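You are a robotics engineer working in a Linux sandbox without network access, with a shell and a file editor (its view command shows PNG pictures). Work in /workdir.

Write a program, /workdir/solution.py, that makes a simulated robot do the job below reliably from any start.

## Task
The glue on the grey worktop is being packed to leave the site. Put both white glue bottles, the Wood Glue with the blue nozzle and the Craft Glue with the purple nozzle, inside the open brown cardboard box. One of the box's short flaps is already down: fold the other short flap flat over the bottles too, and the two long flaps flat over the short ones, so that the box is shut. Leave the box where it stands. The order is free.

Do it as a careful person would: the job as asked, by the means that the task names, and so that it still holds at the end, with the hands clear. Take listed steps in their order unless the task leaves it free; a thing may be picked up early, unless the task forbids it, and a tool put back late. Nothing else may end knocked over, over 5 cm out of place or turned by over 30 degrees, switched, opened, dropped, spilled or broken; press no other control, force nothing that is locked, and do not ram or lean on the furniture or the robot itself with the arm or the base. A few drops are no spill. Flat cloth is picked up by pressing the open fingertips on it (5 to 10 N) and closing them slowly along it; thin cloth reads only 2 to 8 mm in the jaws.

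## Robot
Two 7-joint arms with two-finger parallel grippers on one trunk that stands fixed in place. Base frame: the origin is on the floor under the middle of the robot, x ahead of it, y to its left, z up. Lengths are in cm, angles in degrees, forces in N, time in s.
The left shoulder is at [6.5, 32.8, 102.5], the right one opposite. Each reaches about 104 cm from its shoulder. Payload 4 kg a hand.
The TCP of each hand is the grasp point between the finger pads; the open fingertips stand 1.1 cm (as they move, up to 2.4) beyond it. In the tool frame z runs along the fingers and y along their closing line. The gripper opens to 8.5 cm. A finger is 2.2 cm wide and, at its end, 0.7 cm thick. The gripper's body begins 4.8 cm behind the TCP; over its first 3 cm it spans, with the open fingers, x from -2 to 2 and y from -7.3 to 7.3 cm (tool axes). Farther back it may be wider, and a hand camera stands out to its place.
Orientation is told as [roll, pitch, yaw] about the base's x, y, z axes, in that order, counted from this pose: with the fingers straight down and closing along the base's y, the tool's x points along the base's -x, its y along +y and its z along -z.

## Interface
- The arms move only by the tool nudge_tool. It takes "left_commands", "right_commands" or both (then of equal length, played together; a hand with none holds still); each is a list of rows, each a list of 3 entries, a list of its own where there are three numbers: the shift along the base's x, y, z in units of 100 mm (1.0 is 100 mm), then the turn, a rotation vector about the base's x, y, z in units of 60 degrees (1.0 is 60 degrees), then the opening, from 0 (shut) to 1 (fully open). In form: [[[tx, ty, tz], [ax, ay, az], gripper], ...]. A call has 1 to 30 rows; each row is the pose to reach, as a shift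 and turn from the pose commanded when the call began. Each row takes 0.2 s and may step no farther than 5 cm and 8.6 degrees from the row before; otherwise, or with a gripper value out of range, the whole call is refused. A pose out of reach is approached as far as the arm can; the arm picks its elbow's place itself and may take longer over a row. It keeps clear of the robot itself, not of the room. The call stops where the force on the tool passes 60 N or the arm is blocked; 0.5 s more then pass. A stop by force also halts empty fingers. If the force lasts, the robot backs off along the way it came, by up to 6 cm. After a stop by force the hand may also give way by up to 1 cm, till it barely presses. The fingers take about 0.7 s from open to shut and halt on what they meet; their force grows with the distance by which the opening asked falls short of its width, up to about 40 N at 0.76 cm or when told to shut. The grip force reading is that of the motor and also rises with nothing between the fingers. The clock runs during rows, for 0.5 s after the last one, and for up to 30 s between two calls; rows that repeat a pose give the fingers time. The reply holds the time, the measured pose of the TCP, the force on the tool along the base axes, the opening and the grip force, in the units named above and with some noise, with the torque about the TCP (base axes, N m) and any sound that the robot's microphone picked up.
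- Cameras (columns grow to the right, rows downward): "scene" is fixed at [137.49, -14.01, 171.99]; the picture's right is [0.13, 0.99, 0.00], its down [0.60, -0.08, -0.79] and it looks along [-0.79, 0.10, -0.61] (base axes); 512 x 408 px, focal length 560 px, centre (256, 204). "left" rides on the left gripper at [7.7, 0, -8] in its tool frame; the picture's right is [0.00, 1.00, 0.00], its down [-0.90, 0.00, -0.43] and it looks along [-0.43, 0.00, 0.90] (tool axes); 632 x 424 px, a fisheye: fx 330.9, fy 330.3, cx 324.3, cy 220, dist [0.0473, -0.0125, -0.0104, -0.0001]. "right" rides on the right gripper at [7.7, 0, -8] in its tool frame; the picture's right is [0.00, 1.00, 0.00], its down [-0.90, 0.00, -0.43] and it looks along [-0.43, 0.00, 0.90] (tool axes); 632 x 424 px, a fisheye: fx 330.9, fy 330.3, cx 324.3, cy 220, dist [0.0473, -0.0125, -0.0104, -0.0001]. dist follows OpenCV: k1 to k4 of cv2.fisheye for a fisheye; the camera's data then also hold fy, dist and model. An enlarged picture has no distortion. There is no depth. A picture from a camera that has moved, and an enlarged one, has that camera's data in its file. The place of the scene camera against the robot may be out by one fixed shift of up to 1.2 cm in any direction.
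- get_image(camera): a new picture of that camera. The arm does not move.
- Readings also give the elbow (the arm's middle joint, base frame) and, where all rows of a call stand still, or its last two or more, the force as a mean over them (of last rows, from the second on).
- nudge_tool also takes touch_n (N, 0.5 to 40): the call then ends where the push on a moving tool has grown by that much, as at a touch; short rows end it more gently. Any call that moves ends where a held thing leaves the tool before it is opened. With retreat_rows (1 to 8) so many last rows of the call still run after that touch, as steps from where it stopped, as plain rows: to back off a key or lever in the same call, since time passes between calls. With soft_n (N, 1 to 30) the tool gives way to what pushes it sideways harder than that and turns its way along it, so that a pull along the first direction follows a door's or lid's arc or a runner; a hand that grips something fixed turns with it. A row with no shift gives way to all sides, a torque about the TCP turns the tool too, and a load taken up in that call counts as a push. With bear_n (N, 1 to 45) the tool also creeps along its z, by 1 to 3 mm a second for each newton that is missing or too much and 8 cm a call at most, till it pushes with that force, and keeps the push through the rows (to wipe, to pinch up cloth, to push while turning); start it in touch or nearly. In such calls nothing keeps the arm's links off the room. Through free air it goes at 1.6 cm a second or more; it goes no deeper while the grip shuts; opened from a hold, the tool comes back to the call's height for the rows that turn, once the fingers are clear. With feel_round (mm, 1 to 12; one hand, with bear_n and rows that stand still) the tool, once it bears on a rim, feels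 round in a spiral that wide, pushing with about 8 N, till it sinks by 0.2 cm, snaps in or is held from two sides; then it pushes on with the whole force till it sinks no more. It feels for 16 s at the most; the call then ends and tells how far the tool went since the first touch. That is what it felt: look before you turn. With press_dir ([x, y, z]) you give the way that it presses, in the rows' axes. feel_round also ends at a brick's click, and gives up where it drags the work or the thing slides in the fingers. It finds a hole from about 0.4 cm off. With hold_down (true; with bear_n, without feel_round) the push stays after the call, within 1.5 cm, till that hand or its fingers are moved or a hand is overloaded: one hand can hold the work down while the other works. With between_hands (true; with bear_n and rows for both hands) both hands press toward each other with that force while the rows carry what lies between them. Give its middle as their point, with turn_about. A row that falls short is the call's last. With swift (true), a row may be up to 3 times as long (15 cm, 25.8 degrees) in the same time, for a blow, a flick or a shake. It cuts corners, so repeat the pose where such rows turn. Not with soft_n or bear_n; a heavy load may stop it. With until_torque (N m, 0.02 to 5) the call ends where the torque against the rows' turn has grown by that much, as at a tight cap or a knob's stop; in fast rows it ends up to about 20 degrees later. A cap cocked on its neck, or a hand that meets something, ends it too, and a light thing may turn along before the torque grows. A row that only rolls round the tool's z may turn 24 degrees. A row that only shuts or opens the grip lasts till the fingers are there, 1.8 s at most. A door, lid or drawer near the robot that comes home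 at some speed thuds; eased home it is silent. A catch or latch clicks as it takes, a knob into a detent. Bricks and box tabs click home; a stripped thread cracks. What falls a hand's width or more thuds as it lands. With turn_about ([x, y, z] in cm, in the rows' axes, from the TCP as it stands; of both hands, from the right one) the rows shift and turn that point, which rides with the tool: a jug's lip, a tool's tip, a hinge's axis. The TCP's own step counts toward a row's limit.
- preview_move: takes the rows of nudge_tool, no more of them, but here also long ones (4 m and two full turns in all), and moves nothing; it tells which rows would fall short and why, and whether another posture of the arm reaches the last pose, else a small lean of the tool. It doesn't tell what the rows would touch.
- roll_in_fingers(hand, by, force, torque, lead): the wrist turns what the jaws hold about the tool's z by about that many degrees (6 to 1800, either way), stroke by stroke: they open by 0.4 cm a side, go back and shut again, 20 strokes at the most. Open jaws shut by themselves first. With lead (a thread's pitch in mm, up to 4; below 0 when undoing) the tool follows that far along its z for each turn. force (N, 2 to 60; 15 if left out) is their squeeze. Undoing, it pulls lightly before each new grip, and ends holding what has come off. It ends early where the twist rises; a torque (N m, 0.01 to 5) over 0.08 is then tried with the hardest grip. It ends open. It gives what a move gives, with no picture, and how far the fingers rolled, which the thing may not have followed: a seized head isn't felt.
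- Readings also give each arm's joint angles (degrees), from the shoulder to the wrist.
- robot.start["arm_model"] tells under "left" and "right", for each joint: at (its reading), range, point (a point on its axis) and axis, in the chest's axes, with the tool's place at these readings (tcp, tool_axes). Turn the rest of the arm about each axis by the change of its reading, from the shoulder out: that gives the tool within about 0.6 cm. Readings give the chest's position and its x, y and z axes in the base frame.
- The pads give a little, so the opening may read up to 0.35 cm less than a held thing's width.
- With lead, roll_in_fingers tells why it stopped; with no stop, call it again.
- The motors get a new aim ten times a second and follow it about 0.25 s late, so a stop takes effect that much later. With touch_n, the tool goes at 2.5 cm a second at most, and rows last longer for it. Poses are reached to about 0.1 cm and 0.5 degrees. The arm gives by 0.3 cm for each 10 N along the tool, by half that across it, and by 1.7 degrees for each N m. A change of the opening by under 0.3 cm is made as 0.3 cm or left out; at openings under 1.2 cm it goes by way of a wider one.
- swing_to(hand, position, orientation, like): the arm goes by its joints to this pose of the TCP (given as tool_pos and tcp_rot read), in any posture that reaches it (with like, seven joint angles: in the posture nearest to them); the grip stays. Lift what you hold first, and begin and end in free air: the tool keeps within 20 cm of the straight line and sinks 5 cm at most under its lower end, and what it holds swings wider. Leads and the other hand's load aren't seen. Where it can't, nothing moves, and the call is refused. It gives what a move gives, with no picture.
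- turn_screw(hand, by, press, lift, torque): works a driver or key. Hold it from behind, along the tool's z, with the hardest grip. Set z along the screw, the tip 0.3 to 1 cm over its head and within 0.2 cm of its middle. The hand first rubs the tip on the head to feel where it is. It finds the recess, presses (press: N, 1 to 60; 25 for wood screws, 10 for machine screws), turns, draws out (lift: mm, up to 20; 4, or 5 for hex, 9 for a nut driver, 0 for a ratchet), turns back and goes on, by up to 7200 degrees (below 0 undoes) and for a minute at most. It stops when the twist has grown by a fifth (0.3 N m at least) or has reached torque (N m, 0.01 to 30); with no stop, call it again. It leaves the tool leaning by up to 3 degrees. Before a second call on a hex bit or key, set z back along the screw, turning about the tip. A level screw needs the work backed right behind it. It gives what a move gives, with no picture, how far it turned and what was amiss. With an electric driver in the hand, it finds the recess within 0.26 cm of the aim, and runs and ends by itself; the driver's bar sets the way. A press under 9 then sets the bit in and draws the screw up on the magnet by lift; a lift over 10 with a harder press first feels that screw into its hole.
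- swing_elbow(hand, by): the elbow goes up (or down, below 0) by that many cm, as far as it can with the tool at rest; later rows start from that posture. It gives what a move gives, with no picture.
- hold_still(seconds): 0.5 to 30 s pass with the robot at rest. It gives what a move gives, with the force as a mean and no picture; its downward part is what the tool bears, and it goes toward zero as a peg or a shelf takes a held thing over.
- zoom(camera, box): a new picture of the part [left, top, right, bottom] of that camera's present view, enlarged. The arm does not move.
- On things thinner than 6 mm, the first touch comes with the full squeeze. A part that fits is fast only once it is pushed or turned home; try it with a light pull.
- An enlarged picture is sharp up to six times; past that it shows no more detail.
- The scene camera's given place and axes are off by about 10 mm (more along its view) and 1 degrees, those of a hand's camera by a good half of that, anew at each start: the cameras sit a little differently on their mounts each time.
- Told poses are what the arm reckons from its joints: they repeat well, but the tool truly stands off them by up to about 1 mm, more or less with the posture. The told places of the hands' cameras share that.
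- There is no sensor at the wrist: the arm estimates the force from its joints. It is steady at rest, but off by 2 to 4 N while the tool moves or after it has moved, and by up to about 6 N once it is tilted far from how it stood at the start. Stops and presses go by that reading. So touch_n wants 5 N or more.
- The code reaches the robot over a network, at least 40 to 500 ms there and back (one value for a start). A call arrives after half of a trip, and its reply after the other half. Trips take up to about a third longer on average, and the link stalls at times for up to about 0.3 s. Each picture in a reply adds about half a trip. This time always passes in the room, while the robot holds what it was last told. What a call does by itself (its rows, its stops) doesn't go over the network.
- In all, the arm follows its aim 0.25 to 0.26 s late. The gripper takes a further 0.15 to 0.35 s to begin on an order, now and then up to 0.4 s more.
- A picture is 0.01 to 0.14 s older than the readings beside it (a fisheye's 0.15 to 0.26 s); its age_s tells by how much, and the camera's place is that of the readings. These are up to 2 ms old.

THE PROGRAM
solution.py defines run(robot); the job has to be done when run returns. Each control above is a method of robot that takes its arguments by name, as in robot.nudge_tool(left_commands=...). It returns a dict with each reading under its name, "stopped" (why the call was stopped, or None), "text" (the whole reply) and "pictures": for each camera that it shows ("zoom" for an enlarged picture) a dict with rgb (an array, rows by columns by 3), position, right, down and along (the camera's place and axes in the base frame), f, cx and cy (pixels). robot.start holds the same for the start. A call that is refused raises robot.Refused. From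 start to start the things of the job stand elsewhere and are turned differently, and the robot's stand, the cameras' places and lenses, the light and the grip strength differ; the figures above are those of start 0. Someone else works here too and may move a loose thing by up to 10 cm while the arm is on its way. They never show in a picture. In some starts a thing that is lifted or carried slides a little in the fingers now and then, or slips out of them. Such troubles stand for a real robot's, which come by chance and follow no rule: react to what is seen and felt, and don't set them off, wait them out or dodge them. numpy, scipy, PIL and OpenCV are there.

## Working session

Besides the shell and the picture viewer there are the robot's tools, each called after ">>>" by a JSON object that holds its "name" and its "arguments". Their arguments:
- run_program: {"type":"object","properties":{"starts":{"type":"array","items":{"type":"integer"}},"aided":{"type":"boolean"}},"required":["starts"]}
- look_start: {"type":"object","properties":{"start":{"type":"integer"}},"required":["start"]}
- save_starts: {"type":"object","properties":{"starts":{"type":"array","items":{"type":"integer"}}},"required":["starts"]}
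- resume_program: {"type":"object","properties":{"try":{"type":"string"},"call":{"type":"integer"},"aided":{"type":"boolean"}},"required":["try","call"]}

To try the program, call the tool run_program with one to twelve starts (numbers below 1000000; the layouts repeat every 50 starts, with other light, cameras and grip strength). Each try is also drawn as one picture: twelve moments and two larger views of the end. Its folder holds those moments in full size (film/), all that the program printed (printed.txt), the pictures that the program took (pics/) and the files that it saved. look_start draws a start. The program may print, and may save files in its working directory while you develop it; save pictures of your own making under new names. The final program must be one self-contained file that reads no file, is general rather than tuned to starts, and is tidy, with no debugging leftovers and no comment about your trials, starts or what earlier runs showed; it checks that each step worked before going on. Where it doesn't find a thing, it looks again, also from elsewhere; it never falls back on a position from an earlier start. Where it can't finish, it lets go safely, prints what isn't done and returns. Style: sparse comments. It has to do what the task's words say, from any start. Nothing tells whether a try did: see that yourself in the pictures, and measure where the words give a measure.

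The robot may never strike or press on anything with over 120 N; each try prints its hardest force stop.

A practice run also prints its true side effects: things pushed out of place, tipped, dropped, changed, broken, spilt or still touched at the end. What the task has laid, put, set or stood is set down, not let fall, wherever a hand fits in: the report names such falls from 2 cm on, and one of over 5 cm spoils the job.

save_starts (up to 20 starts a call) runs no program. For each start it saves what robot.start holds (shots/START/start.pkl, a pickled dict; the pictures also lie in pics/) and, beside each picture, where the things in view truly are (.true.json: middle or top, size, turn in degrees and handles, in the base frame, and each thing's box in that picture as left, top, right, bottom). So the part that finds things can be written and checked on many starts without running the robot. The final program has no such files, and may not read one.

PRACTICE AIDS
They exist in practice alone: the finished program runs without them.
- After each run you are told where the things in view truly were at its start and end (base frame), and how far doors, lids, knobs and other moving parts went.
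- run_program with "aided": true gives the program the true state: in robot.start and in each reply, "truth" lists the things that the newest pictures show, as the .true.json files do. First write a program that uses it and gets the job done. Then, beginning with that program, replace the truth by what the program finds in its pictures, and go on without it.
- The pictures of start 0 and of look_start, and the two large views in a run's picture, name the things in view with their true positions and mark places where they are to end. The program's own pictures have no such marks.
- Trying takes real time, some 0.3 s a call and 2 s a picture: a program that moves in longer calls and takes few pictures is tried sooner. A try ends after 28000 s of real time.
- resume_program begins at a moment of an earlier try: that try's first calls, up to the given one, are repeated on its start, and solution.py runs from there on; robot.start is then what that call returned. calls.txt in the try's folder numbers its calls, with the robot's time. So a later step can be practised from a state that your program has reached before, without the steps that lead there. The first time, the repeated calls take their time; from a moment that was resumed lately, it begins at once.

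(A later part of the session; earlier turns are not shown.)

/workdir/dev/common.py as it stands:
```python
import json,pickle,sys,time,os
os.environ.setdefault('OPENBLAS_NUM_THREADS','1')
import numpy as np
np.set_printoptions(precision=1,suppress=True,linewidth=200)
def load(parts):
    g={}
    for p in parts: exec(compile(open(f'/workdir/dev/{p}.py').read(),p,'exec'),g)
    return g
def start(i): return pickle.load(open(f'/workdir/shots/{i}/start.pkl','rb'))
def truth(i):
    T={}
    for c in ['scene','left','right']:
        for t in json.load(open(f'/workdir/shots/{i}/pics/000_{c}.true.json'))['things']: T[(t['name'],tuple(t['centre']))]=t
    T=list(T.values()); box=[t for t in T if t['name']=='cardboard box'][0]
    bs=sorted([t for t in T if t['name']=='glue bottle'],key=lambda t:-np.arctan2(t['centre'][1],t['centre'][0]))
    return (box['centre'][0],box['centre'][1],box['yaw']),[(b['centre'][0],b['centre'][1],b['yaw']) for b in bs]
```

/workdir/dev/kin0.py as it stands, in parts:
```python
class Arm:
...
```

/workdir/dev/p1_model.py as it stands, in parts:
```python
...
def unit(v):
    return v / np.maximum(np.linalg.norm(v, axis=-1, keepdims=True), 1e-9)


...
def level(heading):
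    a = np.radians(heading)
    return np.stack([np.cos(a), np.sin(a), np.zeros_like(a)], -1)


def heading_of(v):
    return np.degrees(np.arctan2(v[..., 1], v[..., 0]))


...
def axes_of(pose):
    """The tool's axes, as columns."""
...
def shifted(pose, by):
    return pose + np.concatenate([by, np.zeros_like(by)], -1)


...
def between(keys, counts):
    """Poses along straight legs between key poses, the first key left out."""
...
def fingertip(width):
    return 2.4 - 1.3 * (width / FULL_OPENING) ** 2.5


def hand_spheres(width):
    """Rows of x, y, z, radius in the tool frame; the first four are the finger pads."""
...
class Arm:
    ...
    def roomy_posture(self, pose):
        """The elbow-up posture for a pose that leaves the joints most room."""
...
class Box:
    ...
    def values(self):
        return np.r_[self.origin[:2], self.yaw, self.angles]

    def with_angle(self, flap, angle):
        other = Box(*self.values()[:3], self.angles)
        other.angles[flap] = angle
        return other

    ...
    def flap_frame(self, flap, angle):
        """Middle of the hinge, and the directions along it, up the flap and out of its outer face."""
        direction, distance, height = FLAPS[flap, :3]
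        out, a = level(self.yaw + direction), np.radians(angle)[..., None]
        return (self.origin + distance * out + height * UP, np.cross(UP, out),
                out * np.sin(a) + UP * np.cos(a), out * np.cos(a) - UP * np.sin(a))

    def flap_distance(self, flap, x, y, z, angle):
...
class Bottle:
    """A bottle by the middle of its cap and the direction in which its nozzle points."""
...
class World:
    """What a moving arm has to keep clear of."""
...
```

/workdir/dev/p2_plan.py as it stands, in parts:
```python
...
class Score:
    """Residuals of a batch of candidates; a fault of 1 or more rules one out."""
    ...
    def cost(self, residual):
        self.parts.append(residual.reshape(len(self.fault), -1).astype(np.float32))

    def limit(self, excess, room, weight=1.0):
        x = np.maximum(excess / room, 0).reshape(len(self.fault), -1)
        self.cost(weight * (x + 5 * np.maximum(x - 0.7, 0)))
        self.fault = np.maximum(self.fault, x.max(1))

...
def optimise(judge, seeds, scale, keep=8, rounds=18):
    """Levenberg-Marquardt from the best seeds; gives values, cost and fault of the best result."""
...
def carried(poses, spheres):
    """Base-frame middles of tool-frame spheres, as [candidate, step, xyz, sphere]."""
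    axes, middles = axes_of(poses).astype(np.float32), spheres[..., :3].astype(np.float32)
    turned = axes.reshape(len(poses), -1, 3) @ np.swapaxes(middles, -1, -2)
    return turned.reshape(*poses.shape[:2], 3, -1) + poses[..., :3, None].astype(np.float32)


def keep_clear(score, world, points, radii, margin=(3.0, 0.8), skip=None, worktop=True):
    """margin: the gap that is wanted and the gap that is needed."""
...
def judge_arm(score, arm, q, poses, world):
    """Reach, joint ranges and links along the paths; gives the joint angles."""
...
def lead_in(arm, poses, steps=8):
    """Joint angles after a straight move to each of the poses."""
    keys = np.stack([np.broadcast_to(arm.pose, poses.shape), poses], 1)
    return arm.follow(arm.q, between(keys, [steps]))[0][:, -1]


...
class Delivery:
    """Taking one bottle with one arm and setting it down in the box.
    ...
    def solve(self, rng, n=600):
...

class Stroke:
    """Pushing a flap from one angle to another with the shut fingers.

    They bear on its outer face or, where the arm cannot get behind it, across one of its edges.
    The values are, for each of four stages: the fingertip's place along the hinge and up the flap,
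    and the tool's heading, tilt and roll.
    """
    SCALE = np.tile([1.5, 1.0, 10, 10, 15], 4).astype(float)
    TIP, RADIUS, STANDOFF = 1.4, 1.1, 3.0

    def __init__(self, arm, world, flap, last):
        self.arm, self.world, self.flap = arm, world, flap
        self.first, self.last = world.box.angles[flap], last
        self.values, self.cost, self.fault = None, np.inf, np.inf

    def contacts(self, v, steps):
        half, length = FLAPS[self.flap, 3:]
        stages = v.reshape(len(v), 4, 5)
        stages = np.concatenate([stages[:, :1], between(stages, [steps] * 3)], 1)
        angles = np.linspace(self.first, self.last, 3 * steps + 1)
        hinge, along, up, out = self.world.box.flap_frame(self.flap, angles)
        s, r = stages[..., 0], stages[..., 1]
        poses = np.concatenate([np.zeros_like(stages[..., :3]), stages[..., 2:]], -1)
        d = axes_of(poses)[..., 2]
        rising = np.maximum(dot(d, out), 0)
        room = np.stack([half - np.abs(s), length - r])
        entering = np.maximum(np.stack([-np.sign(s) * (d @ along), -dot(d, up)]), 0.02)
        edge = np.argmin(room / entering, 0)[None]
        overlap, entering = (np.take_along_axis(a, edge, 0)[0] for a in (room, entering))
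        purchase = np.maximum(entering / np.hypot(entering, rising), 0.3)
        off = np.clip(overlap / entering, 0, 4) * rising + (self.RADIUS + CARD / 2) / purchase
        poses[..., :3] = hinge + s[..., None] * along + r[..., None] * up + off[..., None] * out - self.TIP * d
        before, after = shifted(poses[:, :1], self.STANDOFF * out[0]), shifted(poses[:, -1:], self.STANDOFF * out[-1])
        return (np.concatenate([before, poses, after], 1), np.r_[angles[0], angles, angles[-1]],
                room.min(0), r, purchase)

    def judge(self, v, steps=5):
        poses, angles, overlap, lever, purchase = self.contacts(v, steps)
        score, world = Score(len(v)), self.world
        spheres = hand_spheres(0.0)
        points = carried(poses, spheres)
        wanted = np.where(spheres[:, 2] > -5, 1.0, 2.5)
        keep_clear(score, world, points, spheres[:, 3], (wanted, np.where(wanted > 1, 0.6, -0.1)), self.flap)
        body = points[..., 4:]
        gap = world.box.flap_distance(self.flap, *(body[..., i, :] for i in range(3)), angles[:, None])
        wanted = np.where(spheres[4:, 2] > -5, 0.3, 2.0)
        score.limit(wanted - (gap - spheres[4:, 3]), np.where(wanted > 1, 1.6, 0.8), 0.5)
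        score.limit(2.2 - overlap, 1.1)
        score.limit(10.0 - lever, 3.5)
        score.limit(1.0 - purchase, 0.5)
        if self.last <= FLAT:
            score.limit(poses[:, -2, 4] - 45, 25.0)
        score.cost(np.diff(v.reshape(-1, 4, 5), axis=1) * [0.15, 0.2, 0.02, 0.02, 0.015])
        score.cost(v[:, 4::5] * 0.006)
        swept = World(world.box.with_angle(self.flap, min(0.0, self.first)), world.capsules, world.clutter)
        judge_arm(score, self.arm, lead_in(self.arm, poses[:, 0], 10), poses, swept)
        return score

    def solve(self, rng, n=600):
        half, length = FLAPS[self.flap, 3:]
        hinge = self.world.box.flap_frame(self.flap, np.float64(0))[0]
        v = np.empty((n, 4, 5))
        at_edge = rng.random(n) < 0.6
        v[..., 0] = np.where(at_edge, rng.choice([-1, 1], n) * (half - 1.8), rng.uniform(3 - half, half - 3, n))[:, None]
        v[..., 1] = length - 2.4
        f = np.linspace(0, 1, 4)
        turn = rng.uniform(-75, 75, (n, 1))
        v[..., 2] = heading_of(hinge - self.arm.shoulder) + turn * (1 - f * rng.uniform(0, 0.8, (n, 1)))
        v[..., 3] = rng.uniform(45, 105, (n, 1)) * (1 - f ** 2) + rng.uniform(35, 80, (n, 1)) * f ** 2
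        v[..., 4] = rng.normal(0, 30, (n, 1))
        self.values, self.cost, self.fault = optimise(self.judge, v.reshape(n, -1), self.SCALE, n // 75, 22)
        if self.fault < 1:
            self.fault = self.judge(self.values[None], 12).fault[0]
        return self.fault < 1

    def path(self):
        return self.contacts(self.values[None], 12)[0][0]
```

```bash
        a.pose=np.r_[(a.shoulder+level(h)*42)[:2],138,h,58,0]; a.q=a.roomy_posture(a.pose)
    B=[Bottle([b[0],b[1],103.5]) for b in bs]; print(i,bx,np.degrees(arms['left'].q),np.degrees(arms['right'].q))
    for k in (0,1):
        t=time.time(); a=arms[HANDS[k]] if i not in(17,25) else arms['right' if i==17 else 'left']
        d=Delivery(a,World(box,B[1-k].capsules()),B[k]); d.solve(rng)
        print('  bottle',a.hand,'cost %.1f fault %.2f t %.1f'%(d.cost,d.fault,time.time()-t),d.values[:5],'lean',d.values[9::5]); B[k]=d.delivered()
    order=[0]+sorted([1,2],key=lambda f:np.linalg.norm(box.flap_frame(f,np.float64(0))[0][:2]))
    for f in order:
        for a in arms.values():
            t=time.time(); s=Stroke(a,World(box),f,FLAT); s.solve(rng)
            print('  flap',f,a.hand,'cost %.1f fault %.2f t %.1f'%(s.cost,s.fault,time.time()-t),s.values[:5],s.values[-5:])
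        box=box.with_angle(f,FLAT)
E
cd dev; time python3 t_plan.py 0 1 31 3
```

```text
0 (74.5, 0.1, -95.0) [ -2.2 -18.6   3.8  86.1   4.5  54.6  -3.5] [ -2.  -18.6   3.8  86.1   4.5  54.6  -3.5]
  bottle left cost 2.1 fault 0.38 t 0.4 [-26.4  32.2   6.8  -0.5 -17.3] lean [4.5 6.4 7. ]
  bottle right cost 2.8 fault 0.48 t 0.6 [ 0.9 32.1 -2.5 -3.3 67.9] lean [-2.5  4.2  8.1]
  flap 0 left cost 1.0 fault 0.47 t 0.3 [-11.2  11.5  -5.6  65.8 -34.2] [ -7.1  11.5  -6.2  34.1 -42.1]
  flap 0 right cost 0.1 fault 0.03 t 0.3 [-1.3 11.1 60.3 50.9 -0.4] [-1.2 11.  64.4 45.7 -0.8]
  flap 2 left cost 0.1 fault 0.02 t 0.3 [ 1.5 11.1 -4.8 44.4  1.1] [ 1.3 10.9 -7.4 45.6 -1.5]
  flap 2 right cost 0.1 fault 0.05 t 0.3 [-0.3 10.9 -3.2 48.6 -1. ] [-0.2 10.6 -2.1 46.1  2.4]
  flap 1 left cost 11.6 fault 0.81 t 0.3 [  17.4    7.5  -47.    90.4 -106.7] [ 16.6  11.5 -52.1  55.8 -49.7]
  flap 1 right cost 2.8 fault 0.61 t 0.3 [-16.8   9.7  47.7 104.5  94.3] [-16.6  10.1  66.7  52.8  59.7]
1 (73.3, 3.7, -10.0) [ -3.8 -18.6   4.   86.1   4.9  54.6  -3.8] [ -1.1 -18.6   2.9  86.1   3.3  54.4  -2.5]
  bottle left cost 2.6 fault 0.27 t 0.6 [ -2.   39.   11.9   2.6 -21.4] lean [ 0.2 10.3  4.9]
  bottle right cost 9.6 fault 0.92 t 0.5 [ 35.1  47.9  13.1  -6.6 -57.1] lean [2.  6.5 5.1]
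  flap 0 left cost 738.5 fault 2.36 t 0.2 [ 13.8  10.6  -9.   77.6 -37.5] [ 11.   11.4 -15.6  37.4 -23.5]
  flap 0 right cost 70.2 fault 1.46 t 0.3 [-12.5  12.7  22.2  70.6  99.5] [-9.  11.5 22.1 37.9  3.4]
  flap 2 left cost 0.2 fault 0.47 t 0.3 [-16.6  10.   15.4  63.   -7.4] [-16.5  10.   22.9  46.5  -5.6]
  flap 2 right cost 0.1 fault 0.05 t 0.3 [-0.8 11.4 66.1 51.   0.5] [-0.9 11.2 66.5 46.3 -2.1]
  flap 1 left cost 0.2 fault 0.22 t 0.3 [  3.1  11.4 -67.3  59.2  19.5] [  3.1  11.2 -72.9  46.6  11.4]
  flap 1 right cost 0.7 fault 0.53 t 0.3 [16.7  9.9 -0.5 81.8 34.9] [ 16.6  10.  -15.6  49.1  25.8]
31 (83.0, 5.0, 180.0) [ -6.7 -18.7   4.4  86.1   5.2  54.6  -4. ] [ -1.7 -18.6   3.7  86.    4.4  54.6  -3.4]
  bottle left cost 6.3 fault 0.88 t 0.5 [ -4.8  45.7   4.6   2.  -50.3] lean [2.4 5.1 1.5]
  bottle right cost 18.8 fault 1.30 t 0.5 [45.6 33.3  7.7 -6.9 -0.8] lean [ 3.3  9.5 14.4]
  flap 0 left cost 0.1 fault 0.02 t 0.3 [ -8.2  10.3 -13.3  44.8  -0.3] [ -8.2  10.2 -14.2  45.3  -0.4]
  flap 0 right cost 0.1 fault 0.02 t 0.3 [ 9.6 10.  -4.2 45.1 -1.8] [ 9.7 10.  -3.1 45.5  0.1]
  flap 1 left cost 0.3 fault 0.48 t 0.2 [-16.6  10.   10.3  69.4  -9.8] [-16.6  10.   18.9  47.6  -8.9]
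  flap 1 right cost 0.2 fault 0.46 t 0.2 [-16.6  11.4  74.2  51.2  -0.9] [-16.5  11.2  76.9  45.9  -2.4]
  flap 2 left cost 0.2 fault 0.17 t 0.3 [  3.9  11.4 -60.2  63.8   8. ] [  3.4  11.2 -54.6  48.5   7.5]
  flap 2 right cost 0.5 fault 0.49 t 0.3 [16.7  9.9  1.9 80.2 12. ] [16.6 10.  -9.9 49.5 12.8]
3 (71.0, 2.6, -87.0) [ -2.7 -18.6   3.9  86.1   4.5  54.5  -3.4] [ -1.1 -18.5   2.8  86.    3.2  54.6  -2.4]
  bottle left cost 2.5 fault 0.69 t 0.4 [  0.2  42.   10.    1.9 -44.6] lean [4.3 3.6 1.1]
  bottle right cost 4.9 fault 0.70 t 0.5 [-5.5 46.4 -1.7  0.6 64.6] lean [ 7.   8.4 -2.3]
  flap 0 left cost 1.1 fault 0.31 t 0.3 [-11.3  11.6  -6.3  63.8 -49.2] [ -8.4  11.5  -7.8  27.8 -49.4]
  flap 0 right cost 0.1 fault 0.02 t 0.3 [-6.9 11.5 67.3 49.1  0.3] [-6.8 11.3 74.5 45.4  0.4]
  flap 2 left cost 0.1 fault 0.02 t 0.4 [ 1.4 11.4 -5.6 46.7  1.2] [ 1.3 11.2 -6.1 45.6 -1.8]
  flap 2 right cost 0.1 fault 0.05 t 0.3 [-1.9 10.9 -1.5 47.1 -5.1] [-1.7 10.6 -0.5 45.9 -0.4]
  flap 1 left cost 2.4 fault 0.61 t 0.3 [ 16.8   9.8 -52.7 108.  -88.9] [ 16.6  10.  -67.3  51.8 -60.9]
  flap 1 right cost 3.8 fault 0.61 t 0.3 [-16.9   9.6  52.2 103.2  96.9] [-16.6  10.1  70.3  52.9  60.4]
real	0m11.423s
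user	0m10.668s
sys	0m0.615s
```

```bash
cd /workdir/dev; cat > t_plan.py <<'E'
from common import *
globals().update(load(['p1_model','p2_plan']))
for i in map(int,sys.argv[1:]):
    st=start(i); bx,bs=truth(i); box=Box(*bx); rng=np.random.default_rng(0)
    arms={h:Arm(st,h) for h in HANDS}
    for a in arms.values():
        h=heading_of(box.origin-a.shoulder)+a.side*35
        a.pose=np.r_[(a.shoulder+level(h)*42)[:2],138,h,58,0]; a.q=a.roomy_posture(a.pose)
    B=[Bottle([b[0],b[1],103.5]) for b in bs]; out=f'{i} {bx} '
    for k in (0,1):
        ds=[Delivery(a,World(box),B[k]) for a in arms.values()]
        for d in ds: d.solve(rng,1500)
        d=min(ds,key=lambda d:d.cost); out+=' B%s %.1f/%.2f'%(d.arm.hand[0],d.cost,d.fault)
        if d.fault>.8: out+=str(d.values[:5])
    order=[0]+sorted([1,2],key=lambda f:np.linalg.norm(box.flap_frame(f,np.float64(0))[0][:2]))
    for f in order:
        ss=[Stroke(a,World(box),f,FLAT) for a in arms.values()]
        for s in ss: s.solve(rng,1500)
        s=min(ss,key=lambda d:d.cost); out+=' F%d%s %.1f/%.2f'%(f,s.arm.hand[0],s.cost,s.fault)
        if s.fault>.8:
            ss=[Stroke(a,World(box),f,-25.) for a in arms.values()]
            for s in ss: s.solve(rng,3000)
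            s=min(ss,key=lambda d:d.cost); out+=' (part %s %.1f/%.2f %s)'%(s.arm.hand[0],s.cost,s.fault,s.values[:5])
        box=box.with_angle(f,FLAT)
    print(out,flush=True)
E
(python3 t_plan.py $(seq 0 24) > /tmp/a.txt & python3 t_plan.py $(seq 25 49) > /tmp/b.txt; wait); cat /tmp/a.txt /tmp/b.txt | grep -E "/(0\.[7-9]|[1-9])"
```

```text
1 (73.3, 3.7, -10.0)  Bl 2.6/0.31 Br 4.0/0.66 F0r 69.0/1.51 (part r 79.5/1.44 [-12.3  12.5  20.8  70.3 -78.5]) F2r 0.1/0.04 F1l 0.2/0.24
2 (70.5, 12.0, -1.0)  Bl 2.6/0.27 Br 3.3/0.69 F0r 165.9/1.71 (part r 216.1/1.75 [-12.9  13.1  28.2  74.8  88.6]) F2r 0.1/0.05 F1l 0.1/0.08
3 (71.0, 2.6, -87.0)  Bl 2.5/0.70 Br 4.2/0.69 F0r 0.1/0.02 F2l 0.1/0.02 F1l 2.4/0.61
5 (73.0, 5.0, 180.0)  Bl 6.1/1.02[-52.2  45.3   2.7   3.3  -9. ] Br 2.5/0.25 F0r 0.1/0.01 F1r 0.1/0.06 F2l 0.1/0.11
6 (70.9, 13.6, -1.0)  Bl 2.5/0.27 Bl 3.6/0.65 F0r 203.1/1.81 (part r 271.4/1.82 [-12.9  13.2  27.8  75.6  88.8]) F2r 0.1/0.06 F1l 0.1/0.07
16 (68.3, 8.6, 88.0)  Bl 19.4/1.21[-48.5  52.4  -3.1  -7.6  -3.5] Br 2.0/0.39 F0l 0.1/0.05 F1r 0.1/0.02 F2r 2.0/0.60
17 (59.8, -33.0, 51.0)  Bl 343.8/2.59[-44.1  62.5  -1.5  -8.6 -35.4] Br 2.6/0.16 F0l 0.3/0.36 F1r 0.1/0.04 F2r 0.5/0.49
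19 (76.3, 17.9, 88.0)  Bl 8.4/1.09[-40.5  42.4  -1.   -0.6 -11.9] Bl 3.3/0.75 F0l 0.1/0.06 F1l 0.1/0.02 F2r 5.5/0.70
23 (78.0, 0.0, 180.0)  Bl 24.0/1.41[-73.5  51.6   3.2   5.4  18.5] Br 2.4/0.33 F0r 0.1/0.01 F1r 0.1/0.09 F2l 0.1/0.09
25 (48.3, 48.9, 157.0)  Bl 3.1/0.39 Bl 8.5/0.97[-55.3  43.7  -2.6  -6.   50.8] F0l 0.1/0.01 F1l 0.1/0.04 F2l 0.3/0.47
29 (71.6, 10.5, 95.0)  Bl 37.1/1.48[-42.6  54.5  -3.6  -7.6  -0.6] Br 2.7/0.70 F0l 0.1/0.04 F1l 0.1/0.02 F2l 2.7/0.61
31 (83.0, 5.0, 180.0)  Bl 6.0/0.82[ -3.3  46.2   4.9   1.9 -50.6] Br 4.0/0.70 F0l 0.1/0.02 F1r 0.2/0.46 F2l 0.2/0.16
32 (68.0, 16.9, 11.0)  Bl 3.2/0.73 Br 4.1/0.70 F0l 23.1/1.16 (part l 27.8/1.20 [  12.1   12.4  -25.4   65.9 -102.7]) F2r 0.1/0.08 F1l 0.1/0.04
33 (75.9, 17.6, -87.0)  Bl 1.6/0.15 Br 3.2/0.51 F0r 0.1/0.04 F2l 0.1/0.05 F1l 11.5/0.82 (part l 14.0/0.75 [ 17.3   9.7 -37.2  99.7  75.4])
35 (65.1, 21.4, -1.0)  Bl 2.8/0.31 Bl 3.6/0.87[-52.4  34.3  11.   -5.6  32.9] F0l 73.4/1.38 (part l 105.8/1.40 [ 12.5  12.6 -28.6  69.1  80.1]) F2r 0.1/0.06 F1l 0.1/0.06
37 (83.0, 0.0, 180.0)  Bl 5.2/0.93[-43.8  41.    7.3   2.3 -24. ] Br 2.6/0.68 F0r 0.1/0.04 F1r 0.2/0.17 F2l 0.2/0.17
38 (70.9, -8.3, -90.0)  Bl 2.1/0.61 Br 10.5/1.01[58.4 48.  -1.7  7.  -6.3] F0r 0.1/0.06 F2l 0.1/0.03 F1l 2.7/0.61
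42 (62.1, 10.5, -5.0)  Bl 2.4/0.27 Br 2.4/0.26 F0r 7.4/0.86 (part r 9.5/0.88 [-11.9  12.3  40.1  62.9 105.6]) F2r 0.1/0.02 F1l 0.1/0.05
43 (68.4, 8.7, 9.0)  Bl 2.6/0.34 Br 2.6/0.29 F0l 20.6/1.20 (part l 24.9/1.23 [  12.    12.3  -28.3   65.8 -103.2]) F1l 0.1/0.07 F2r 0.1/0.06
44 (78.0, 0.0, 180.0)  Bl 37.1/1.58[-67.9  53.5  -0.9   4.3  19.5] Br 2.5/0.25 F0r 0.1/0.01 F1r 0.1/0.09 F2l 0.1/0.09
45 (65.0, 25.6, 3.0)  Bl 2.7/0.36 Bl 2.7/0.28 F0l 62.7/1.32 (part l 88.8/1.42 [ 12.4  12.6 -25.7  68.4 -85.9]) F2r 0.1/0.10 F1l 0.1/0.07
46 (83.0, 5.0, 180.0)  Bl 3.0/0.62 Br 3.9/0.73 F0l 0.1/0.02 F1r 0.2/0.46 F2l 0.2/0.16
```

```bash
cd /workdir/dev; python3 - <<'E'
s=open('p2_plan.py').read()
i=s.index('class Stroke:')
s=s[:i]+'''class Stroke:
    """Pushing a flap from its present angle to another, with the shut fingers or one open finger.

    The finger bears on the flap's face or, where the arm cannot get behind it, across an edge.
    The values are, for each of four stages: the fingertip's place along the hinge and up the flap,
    and the tool's heading, tilt and roll.
    """
    SCALE = np.tile([1.5, 1.0, 10, 10, 15], 4).astype(float)
    RADIUS, STANDOFF = 1.1, 2.5

    def __init__(self, arm, world, flap, last, finger=0):
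        self.arm, self.world, self.flap, self.finger = arm, world, flap, finger
        self.first, self.last = world.box.angles[flap], last
        self.width = FULL_OPENING if finger else 0.0
        self.tip = np.array([0, finger * (FULL_OPENING / 2 + 0.4), fingertip(self.width) - 1.0])
        self.values, self.cost, self.fault = None, np.inf, np.inf

    def contacts(self, v, steps):
        half, length = FLAPS[self.flap, 3:]
        stages = v.reshape(len(v), 4, 5)
        stages = np.concatenate([stages[:, :1], between(stages, [steps] * 3)], 1)
        angles = np.linspace(self.first, self.last, 3 * steps + 1)
        hinge, along, up, out = self.world.box.flap_frame(self.flap, angles)
        out = out * np.sign(self.first - self.last)
        s, r = stages[..., 0], stages[..., 1]
        poses = np.concatenate([np.zeros_like(stages[..., :3]), stages[..., 2:]], -1)
        axes = axes_of(poses)
        d = axes[..., 2]
        rising = np.maximum(dot(d, out), 0)
        room = np.stack([half - np.abs(s), length - r])
        entering = np.maximum(np.stack([-np.sign(s) * (d @ along), -dot(d, up)]), 0.02)
        edge = np.argmin(room / entering, 0)[None]
        overlap, entering = (np.take_along_axis(a, edge, 0)[0] for a in (room, entering))
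        purchase = np.maximum(entering / np.hypot(entering, rising), 0.3)
        off = np.clip(overlap / entering, 0, 4) * rising + (self.RADIUS + CARD / 2) / purchase
        poses[..., :3] = hinge + s[..., None] * along + r[..., None] * up + off[..., None] * out - axes @ self.tip
        # the finger comes in from beside the edge that it is to cross
        beside = np.where(edge[0, ..., None] == 0, np.sign(s)[..., None] * along, up)
        away = self.STANDOFF * unit(entering[..., None] * out + rising[..., None] * beside)
        before, after = shifted(poses[:, :1], away[:, :1]), shifted(poses[:, -1:], away[:, -1:])
        return (np.concatenate([before, poses, after], 1), np.r_[angles[0], angles, angles[-1]],
                room.min(0), r, purchase)

    def judge(self, v, steps=5):
        poses, angles, overlap, lever, purchase = self.contacts(v, steps)
        score, world = Score(len(v)), self.world
        spheres = hand_spheres(self.width)
        fingers = spheres[:, 2] > -5
        points = carried(poses, spheres)
        margin = np.where(fingers, 1.0, 2.5), np.where(fingers, -0.1, 0.6)
        keep_clear(score, world, points, spheres[:, 3], margin, self.flap)
        rest = (np.arange(len(spheres)) > 3) | (spheres[:, 1] * self.finger < 0)
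        gap = world.box.flap_distance(self.flap, *(points[..., i, rest] for i in range(3)), angles[:, None])
        score.limit(np.where(fingers, 0.2, 2.0)[rest] - (gap - spheres[rest, 3]), np.where(fingers, 0.9, 1.6)[rest], 0.5)
        score.limit(2.2 - overlap, 1.6)
        score.limit(10.0 - lever, 3.5)
        score.limit(1.0 - purchase, 0.55)
        if self.last <= FLAT:
            score.limit(poses[:, -2, 4] - 45, 25.0)
        score.cost(np.diff(v.reshape(-1, 4, 5), axis=1) * [0.15, 0.2, 0.02, 0.02, 0.015])
        score.cost(v[:, 4::5] * 0.004)
        tallest = np.clip(0.0, *sorted([self.first, self.last]))
        swept = World(world.box.with_angle(self.flap, tallest), world.capsules, world.clutter)
        judge_arm(score, self.arm, lead_in(self.arm, poses[:, 0], 10), poses, swept)
        return score

    def solve(self, rng, n=900):
        half, length = FLAPS[self.flap, 3:]
        hinge = self.world.box.flap_frame(self.flap, np.float64(0))[0]
        v = np.empty((n, 4, 5))
        at_edge = rng.random(n) < 0.6
        v[..., 0] = np.where(at_edge, rng.choice([-1, 1], n) * (half - 1.6), rng.uniform(3 - half, half - 3, n))[:, None]
        v[..., 1] = length - 2.0
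        f = np.linspace(0, 1, 4)
        turn = rng.uniform(-75, 75, (n, 1))
        v[..., 2] = heading_of(hinge - self.arm.shoulder) + turn * (1 - f * rng.uniform(0, 0.8, (n, 1)))
        v[..., 3] = rng.uniform(45, 105, (n, 1)) * (1 - f ** 2) + rng.uniform(35, 85, (n, 1)) * f ** 2
        v[..., 4] = rng.normal(80 * self.finger, 35, (n, 1))
        self.values, self.cost, self.fault = optimise(self.judge, v.reshape(n, -1), self.SCALE, n // 75, 22)
        if self.fault < 1:
            self.fault = self.judge(self.values[None], 12).fault[0]
        return self.fault < 1

    def path(self):
        return self.contacts(self.values[None], 12)[0][0]

'''
open('p2_plan.py','w').write(s)
E
cat > t_flap.py <<'E'
from common import *
globals().update(load(['p1_model','p2_plan']))
for i in map(int,sys.argv[1:]):
    st=start(i); bx,bs=truth(i); box=Box(*bx); rng=np.random.default_rng(0)
    arms={h:Arm(st,h) for h in HANDS}
    for a in arms.values():
        h=heading_of(box.origin-a.shoulder)+a.side*35
        a.pose=np.r_[(a.shoulder+level(h)*42)[:2],138,h,58,0]; a.q=a.roomy_posture(a.pose)
    out=f'{i} {bx}\n'
    for wide in (45,58):
        b=Box(*bx,(30,wide,wide,-90))
        for fs in ((0,),(1,-1)):
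            ss=[Stroke(a,World(b),0,-20.,f) for a in arms.values() for f in fs]
            for s in ss: s.solve(rng,1500)
            s=min(ss,key=lambda d:d.cost); c=s.contacts(s.values[None],5)
            out+='   wide %d finger %d %s %.1f/%.2f %s overlap %.1f purchase %.2f\n'%(wide,s.finger,s.arm.hand[0],s.cost,s.fault,s.values[:5],c[2].min(),c[4].min())
    for a0 in (0,-10,-20):
        ss=[Stroke(a,World(Box(*bx,(a0,58,58,-90))),0,-90.) for a in arms.values()]
        for s in ss: s.solve(rng,900)
        s=min(ss,key=lambda d:d.cost); out+='  from %d: %.1f/%.2f'%(a0,s.cost,s.fault)
    print(out,flush=True)
E
(python3 t_flap.py 1 2 6 32 > /tmp/a.txt & python3 t_flap.py 35 42 45 > /tmp/b.txt; wait); cat /tmp/a.txt /tmp/b.txt
```

```text
1 (73.3, 3.7, -10.0)
   wide 45 finger 0 r 43.2/1.60 [-12.8  13.   22.4  70.1  95.3] overlap 0.6 purchase 0.51
   wide 45 finger 1 r 9.2/0.77 [-12.4  12.5  29.7  80.   58. ] overlap 1.0 purchase 0.65
   wide 58 finger 0 r 8.6/0.72 [-12.3  12.6  28.8  73.9 -74.5] overlap 1.1 purchase 0.61
   wide 58 finger 1 r 3.6/0.70 [-12.   12.3  36.1  87.7  60.1] overlap 1.4 purchase 0.76
  from 0: 1.7/0.66  from -10: 1.4/0.60  from -20: 0.6/0.41
2 (70.5, 12.0, -1.0)
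   wide 45 finger 0 r 105.7/1.69 [-13.2  13.5  25.8  75.   86.9] overlap 0.2 purchase 0.45
   wide 45 finger 1 r 33.1/1.17 [-12.7  13.   31.8  85.1  57.9] overlap 0.7 purchase 0.58
   wide 58 finger 0 r 27.3/0.97 [-12.6  12.9  30.1  78.3 -73.3] overlap 0.8 purchase 0.52
   wide 58 finger 1 r 10.2/0.76 [-12.4  11.5  36.4  85.9  56. ] overlap 1.0 purchase 0.64
  from 0: 2.5/0.64  from -10: 1.6/0.47  from -20: 0.6/0.43
6 (70.9, 13.6, -1.0)
   wide 45 finger 0 r 134.4/1.67 [-13.4  13.6  24.1  76.4  78.1] overlap 0.0 purchase 0.42
   wide 45 finger 1 r 48.9/1.22 [-12.9  13.   30.4  86.2  60.5] overlap 0.5 purchase 0.56
   wide 58 finger 0 r 36.0/1.01 [-12.7  13.   29.   79.6 -74.5] overlap 0.7 purchase 0.51
   wide 58 finger 1 r 13.9/0.86 [-12.5  10.6  35.3  84.1  51.6] overlap 0.9 purchase 0.62
  from 0: 2.7/0.68  from -10: 1.8/0.52  from -20: 0.7/0.49
32 (68.0, 16.9, 11.0)
   wide 45 finger 0 l 16.3/1.14 [ 12.3  12.6 -25.6  63.9 -99.9] overlap 1.1 purchase 0.54
   wide 45 finger -1 l 5.2/0.69 [ 12.1  12.4 -33.   79.3 -69.5] overlap 1.3 purchase 0.70
   wide 58 finger 0 l 5.3/0.69 [ 11.6  11.9 -29.8  70.5  71.7] overlap 1.8 purchase 0.62
   wide 58 finger -1 l 3.0/0.70 [ 11.9  11.4 -38.2  79.2 -46.7] overlap 1.5 purchase 0.75
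  from 0: 1.7/0.57  from -10: 0.8/0.48  from -20: 0.3/0.29
35 (65.1, 21.4, -1.0)
   wide 45 finger 0 l 51.9/1.18 [ 12.6  12.9 -27.   67.5 -83.7] overlap 0.8 purchase 0.41
   wide 45 finger 1 r 11.1/0.79 [-12.5  12.6  36.   81.7  64.4] overlap 0.9 purchase 0.62
   wide 58 finger 0 r 10.4/0.77 [-12.4  12.7  38.   74.7  96. ] overlap 1.0 purchase 0.61
   wide 58 finger 1 r 3.7/0.69 [-12.1  12.3  45.   86.8  52.3] overlap 1.3 purchase 0.75
  from 0: 1.8/0.67  from -10: 1.0/0.61  from -20: 0.3/0.31
42 (62.1, 10.5, -5.0)
   wide 45 finger 0 r 6.2/0.79 [-11.8  12.4  39.3  61.4 -75.3] overlap 1.3 purchase 0.62
   wide 45 finger 1 r 2.1/0.48 [-11.7  11.9  50.9  81.3  99.7] overlap 1.7 purchase 0.83
   wide 58 finger 0 r 1.9/0.51 [-11.7  12.   52.5  72.1 -64.9] overlap 1.7 purchase 0.80
   wide 58 finger 1 r 0.8/0.47 [-11.5  11.8  58.9  86.1  66.5] overlap 1.9 purchase 0.91
  from 0: 0.9/0.45  from -10: 0.6/0.41  from -20: 0.2/0.21
45 (65.0, 25.6, 3.0)
   wide 45 finger 0 l 44.8/1.17 [ 12.5  12.8 -24.3  66.5 -90.5] overlap 0.9 purchase 0.42
   wide 45 finger -1 l 21.6/0.96 [ 12.6  11.8 -34.   74.3 -34.3] overlap 0.8 purchase 0.59
   wide 58 finger 0 l 17.2/0.84 [ 12.3  12.2 -30.7  73.   74.1] overlap 1.1 purchase 0.54
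   wide 58 finger -1 l 10.6/0.80 [ 12.3  11.1 -40.2  76.1 -22.4] overlap 1.1 purchase 0.67
  from 0: 2.7/0.65  from -10: 0.9/0.64  from -20: 0.3/0.28
```

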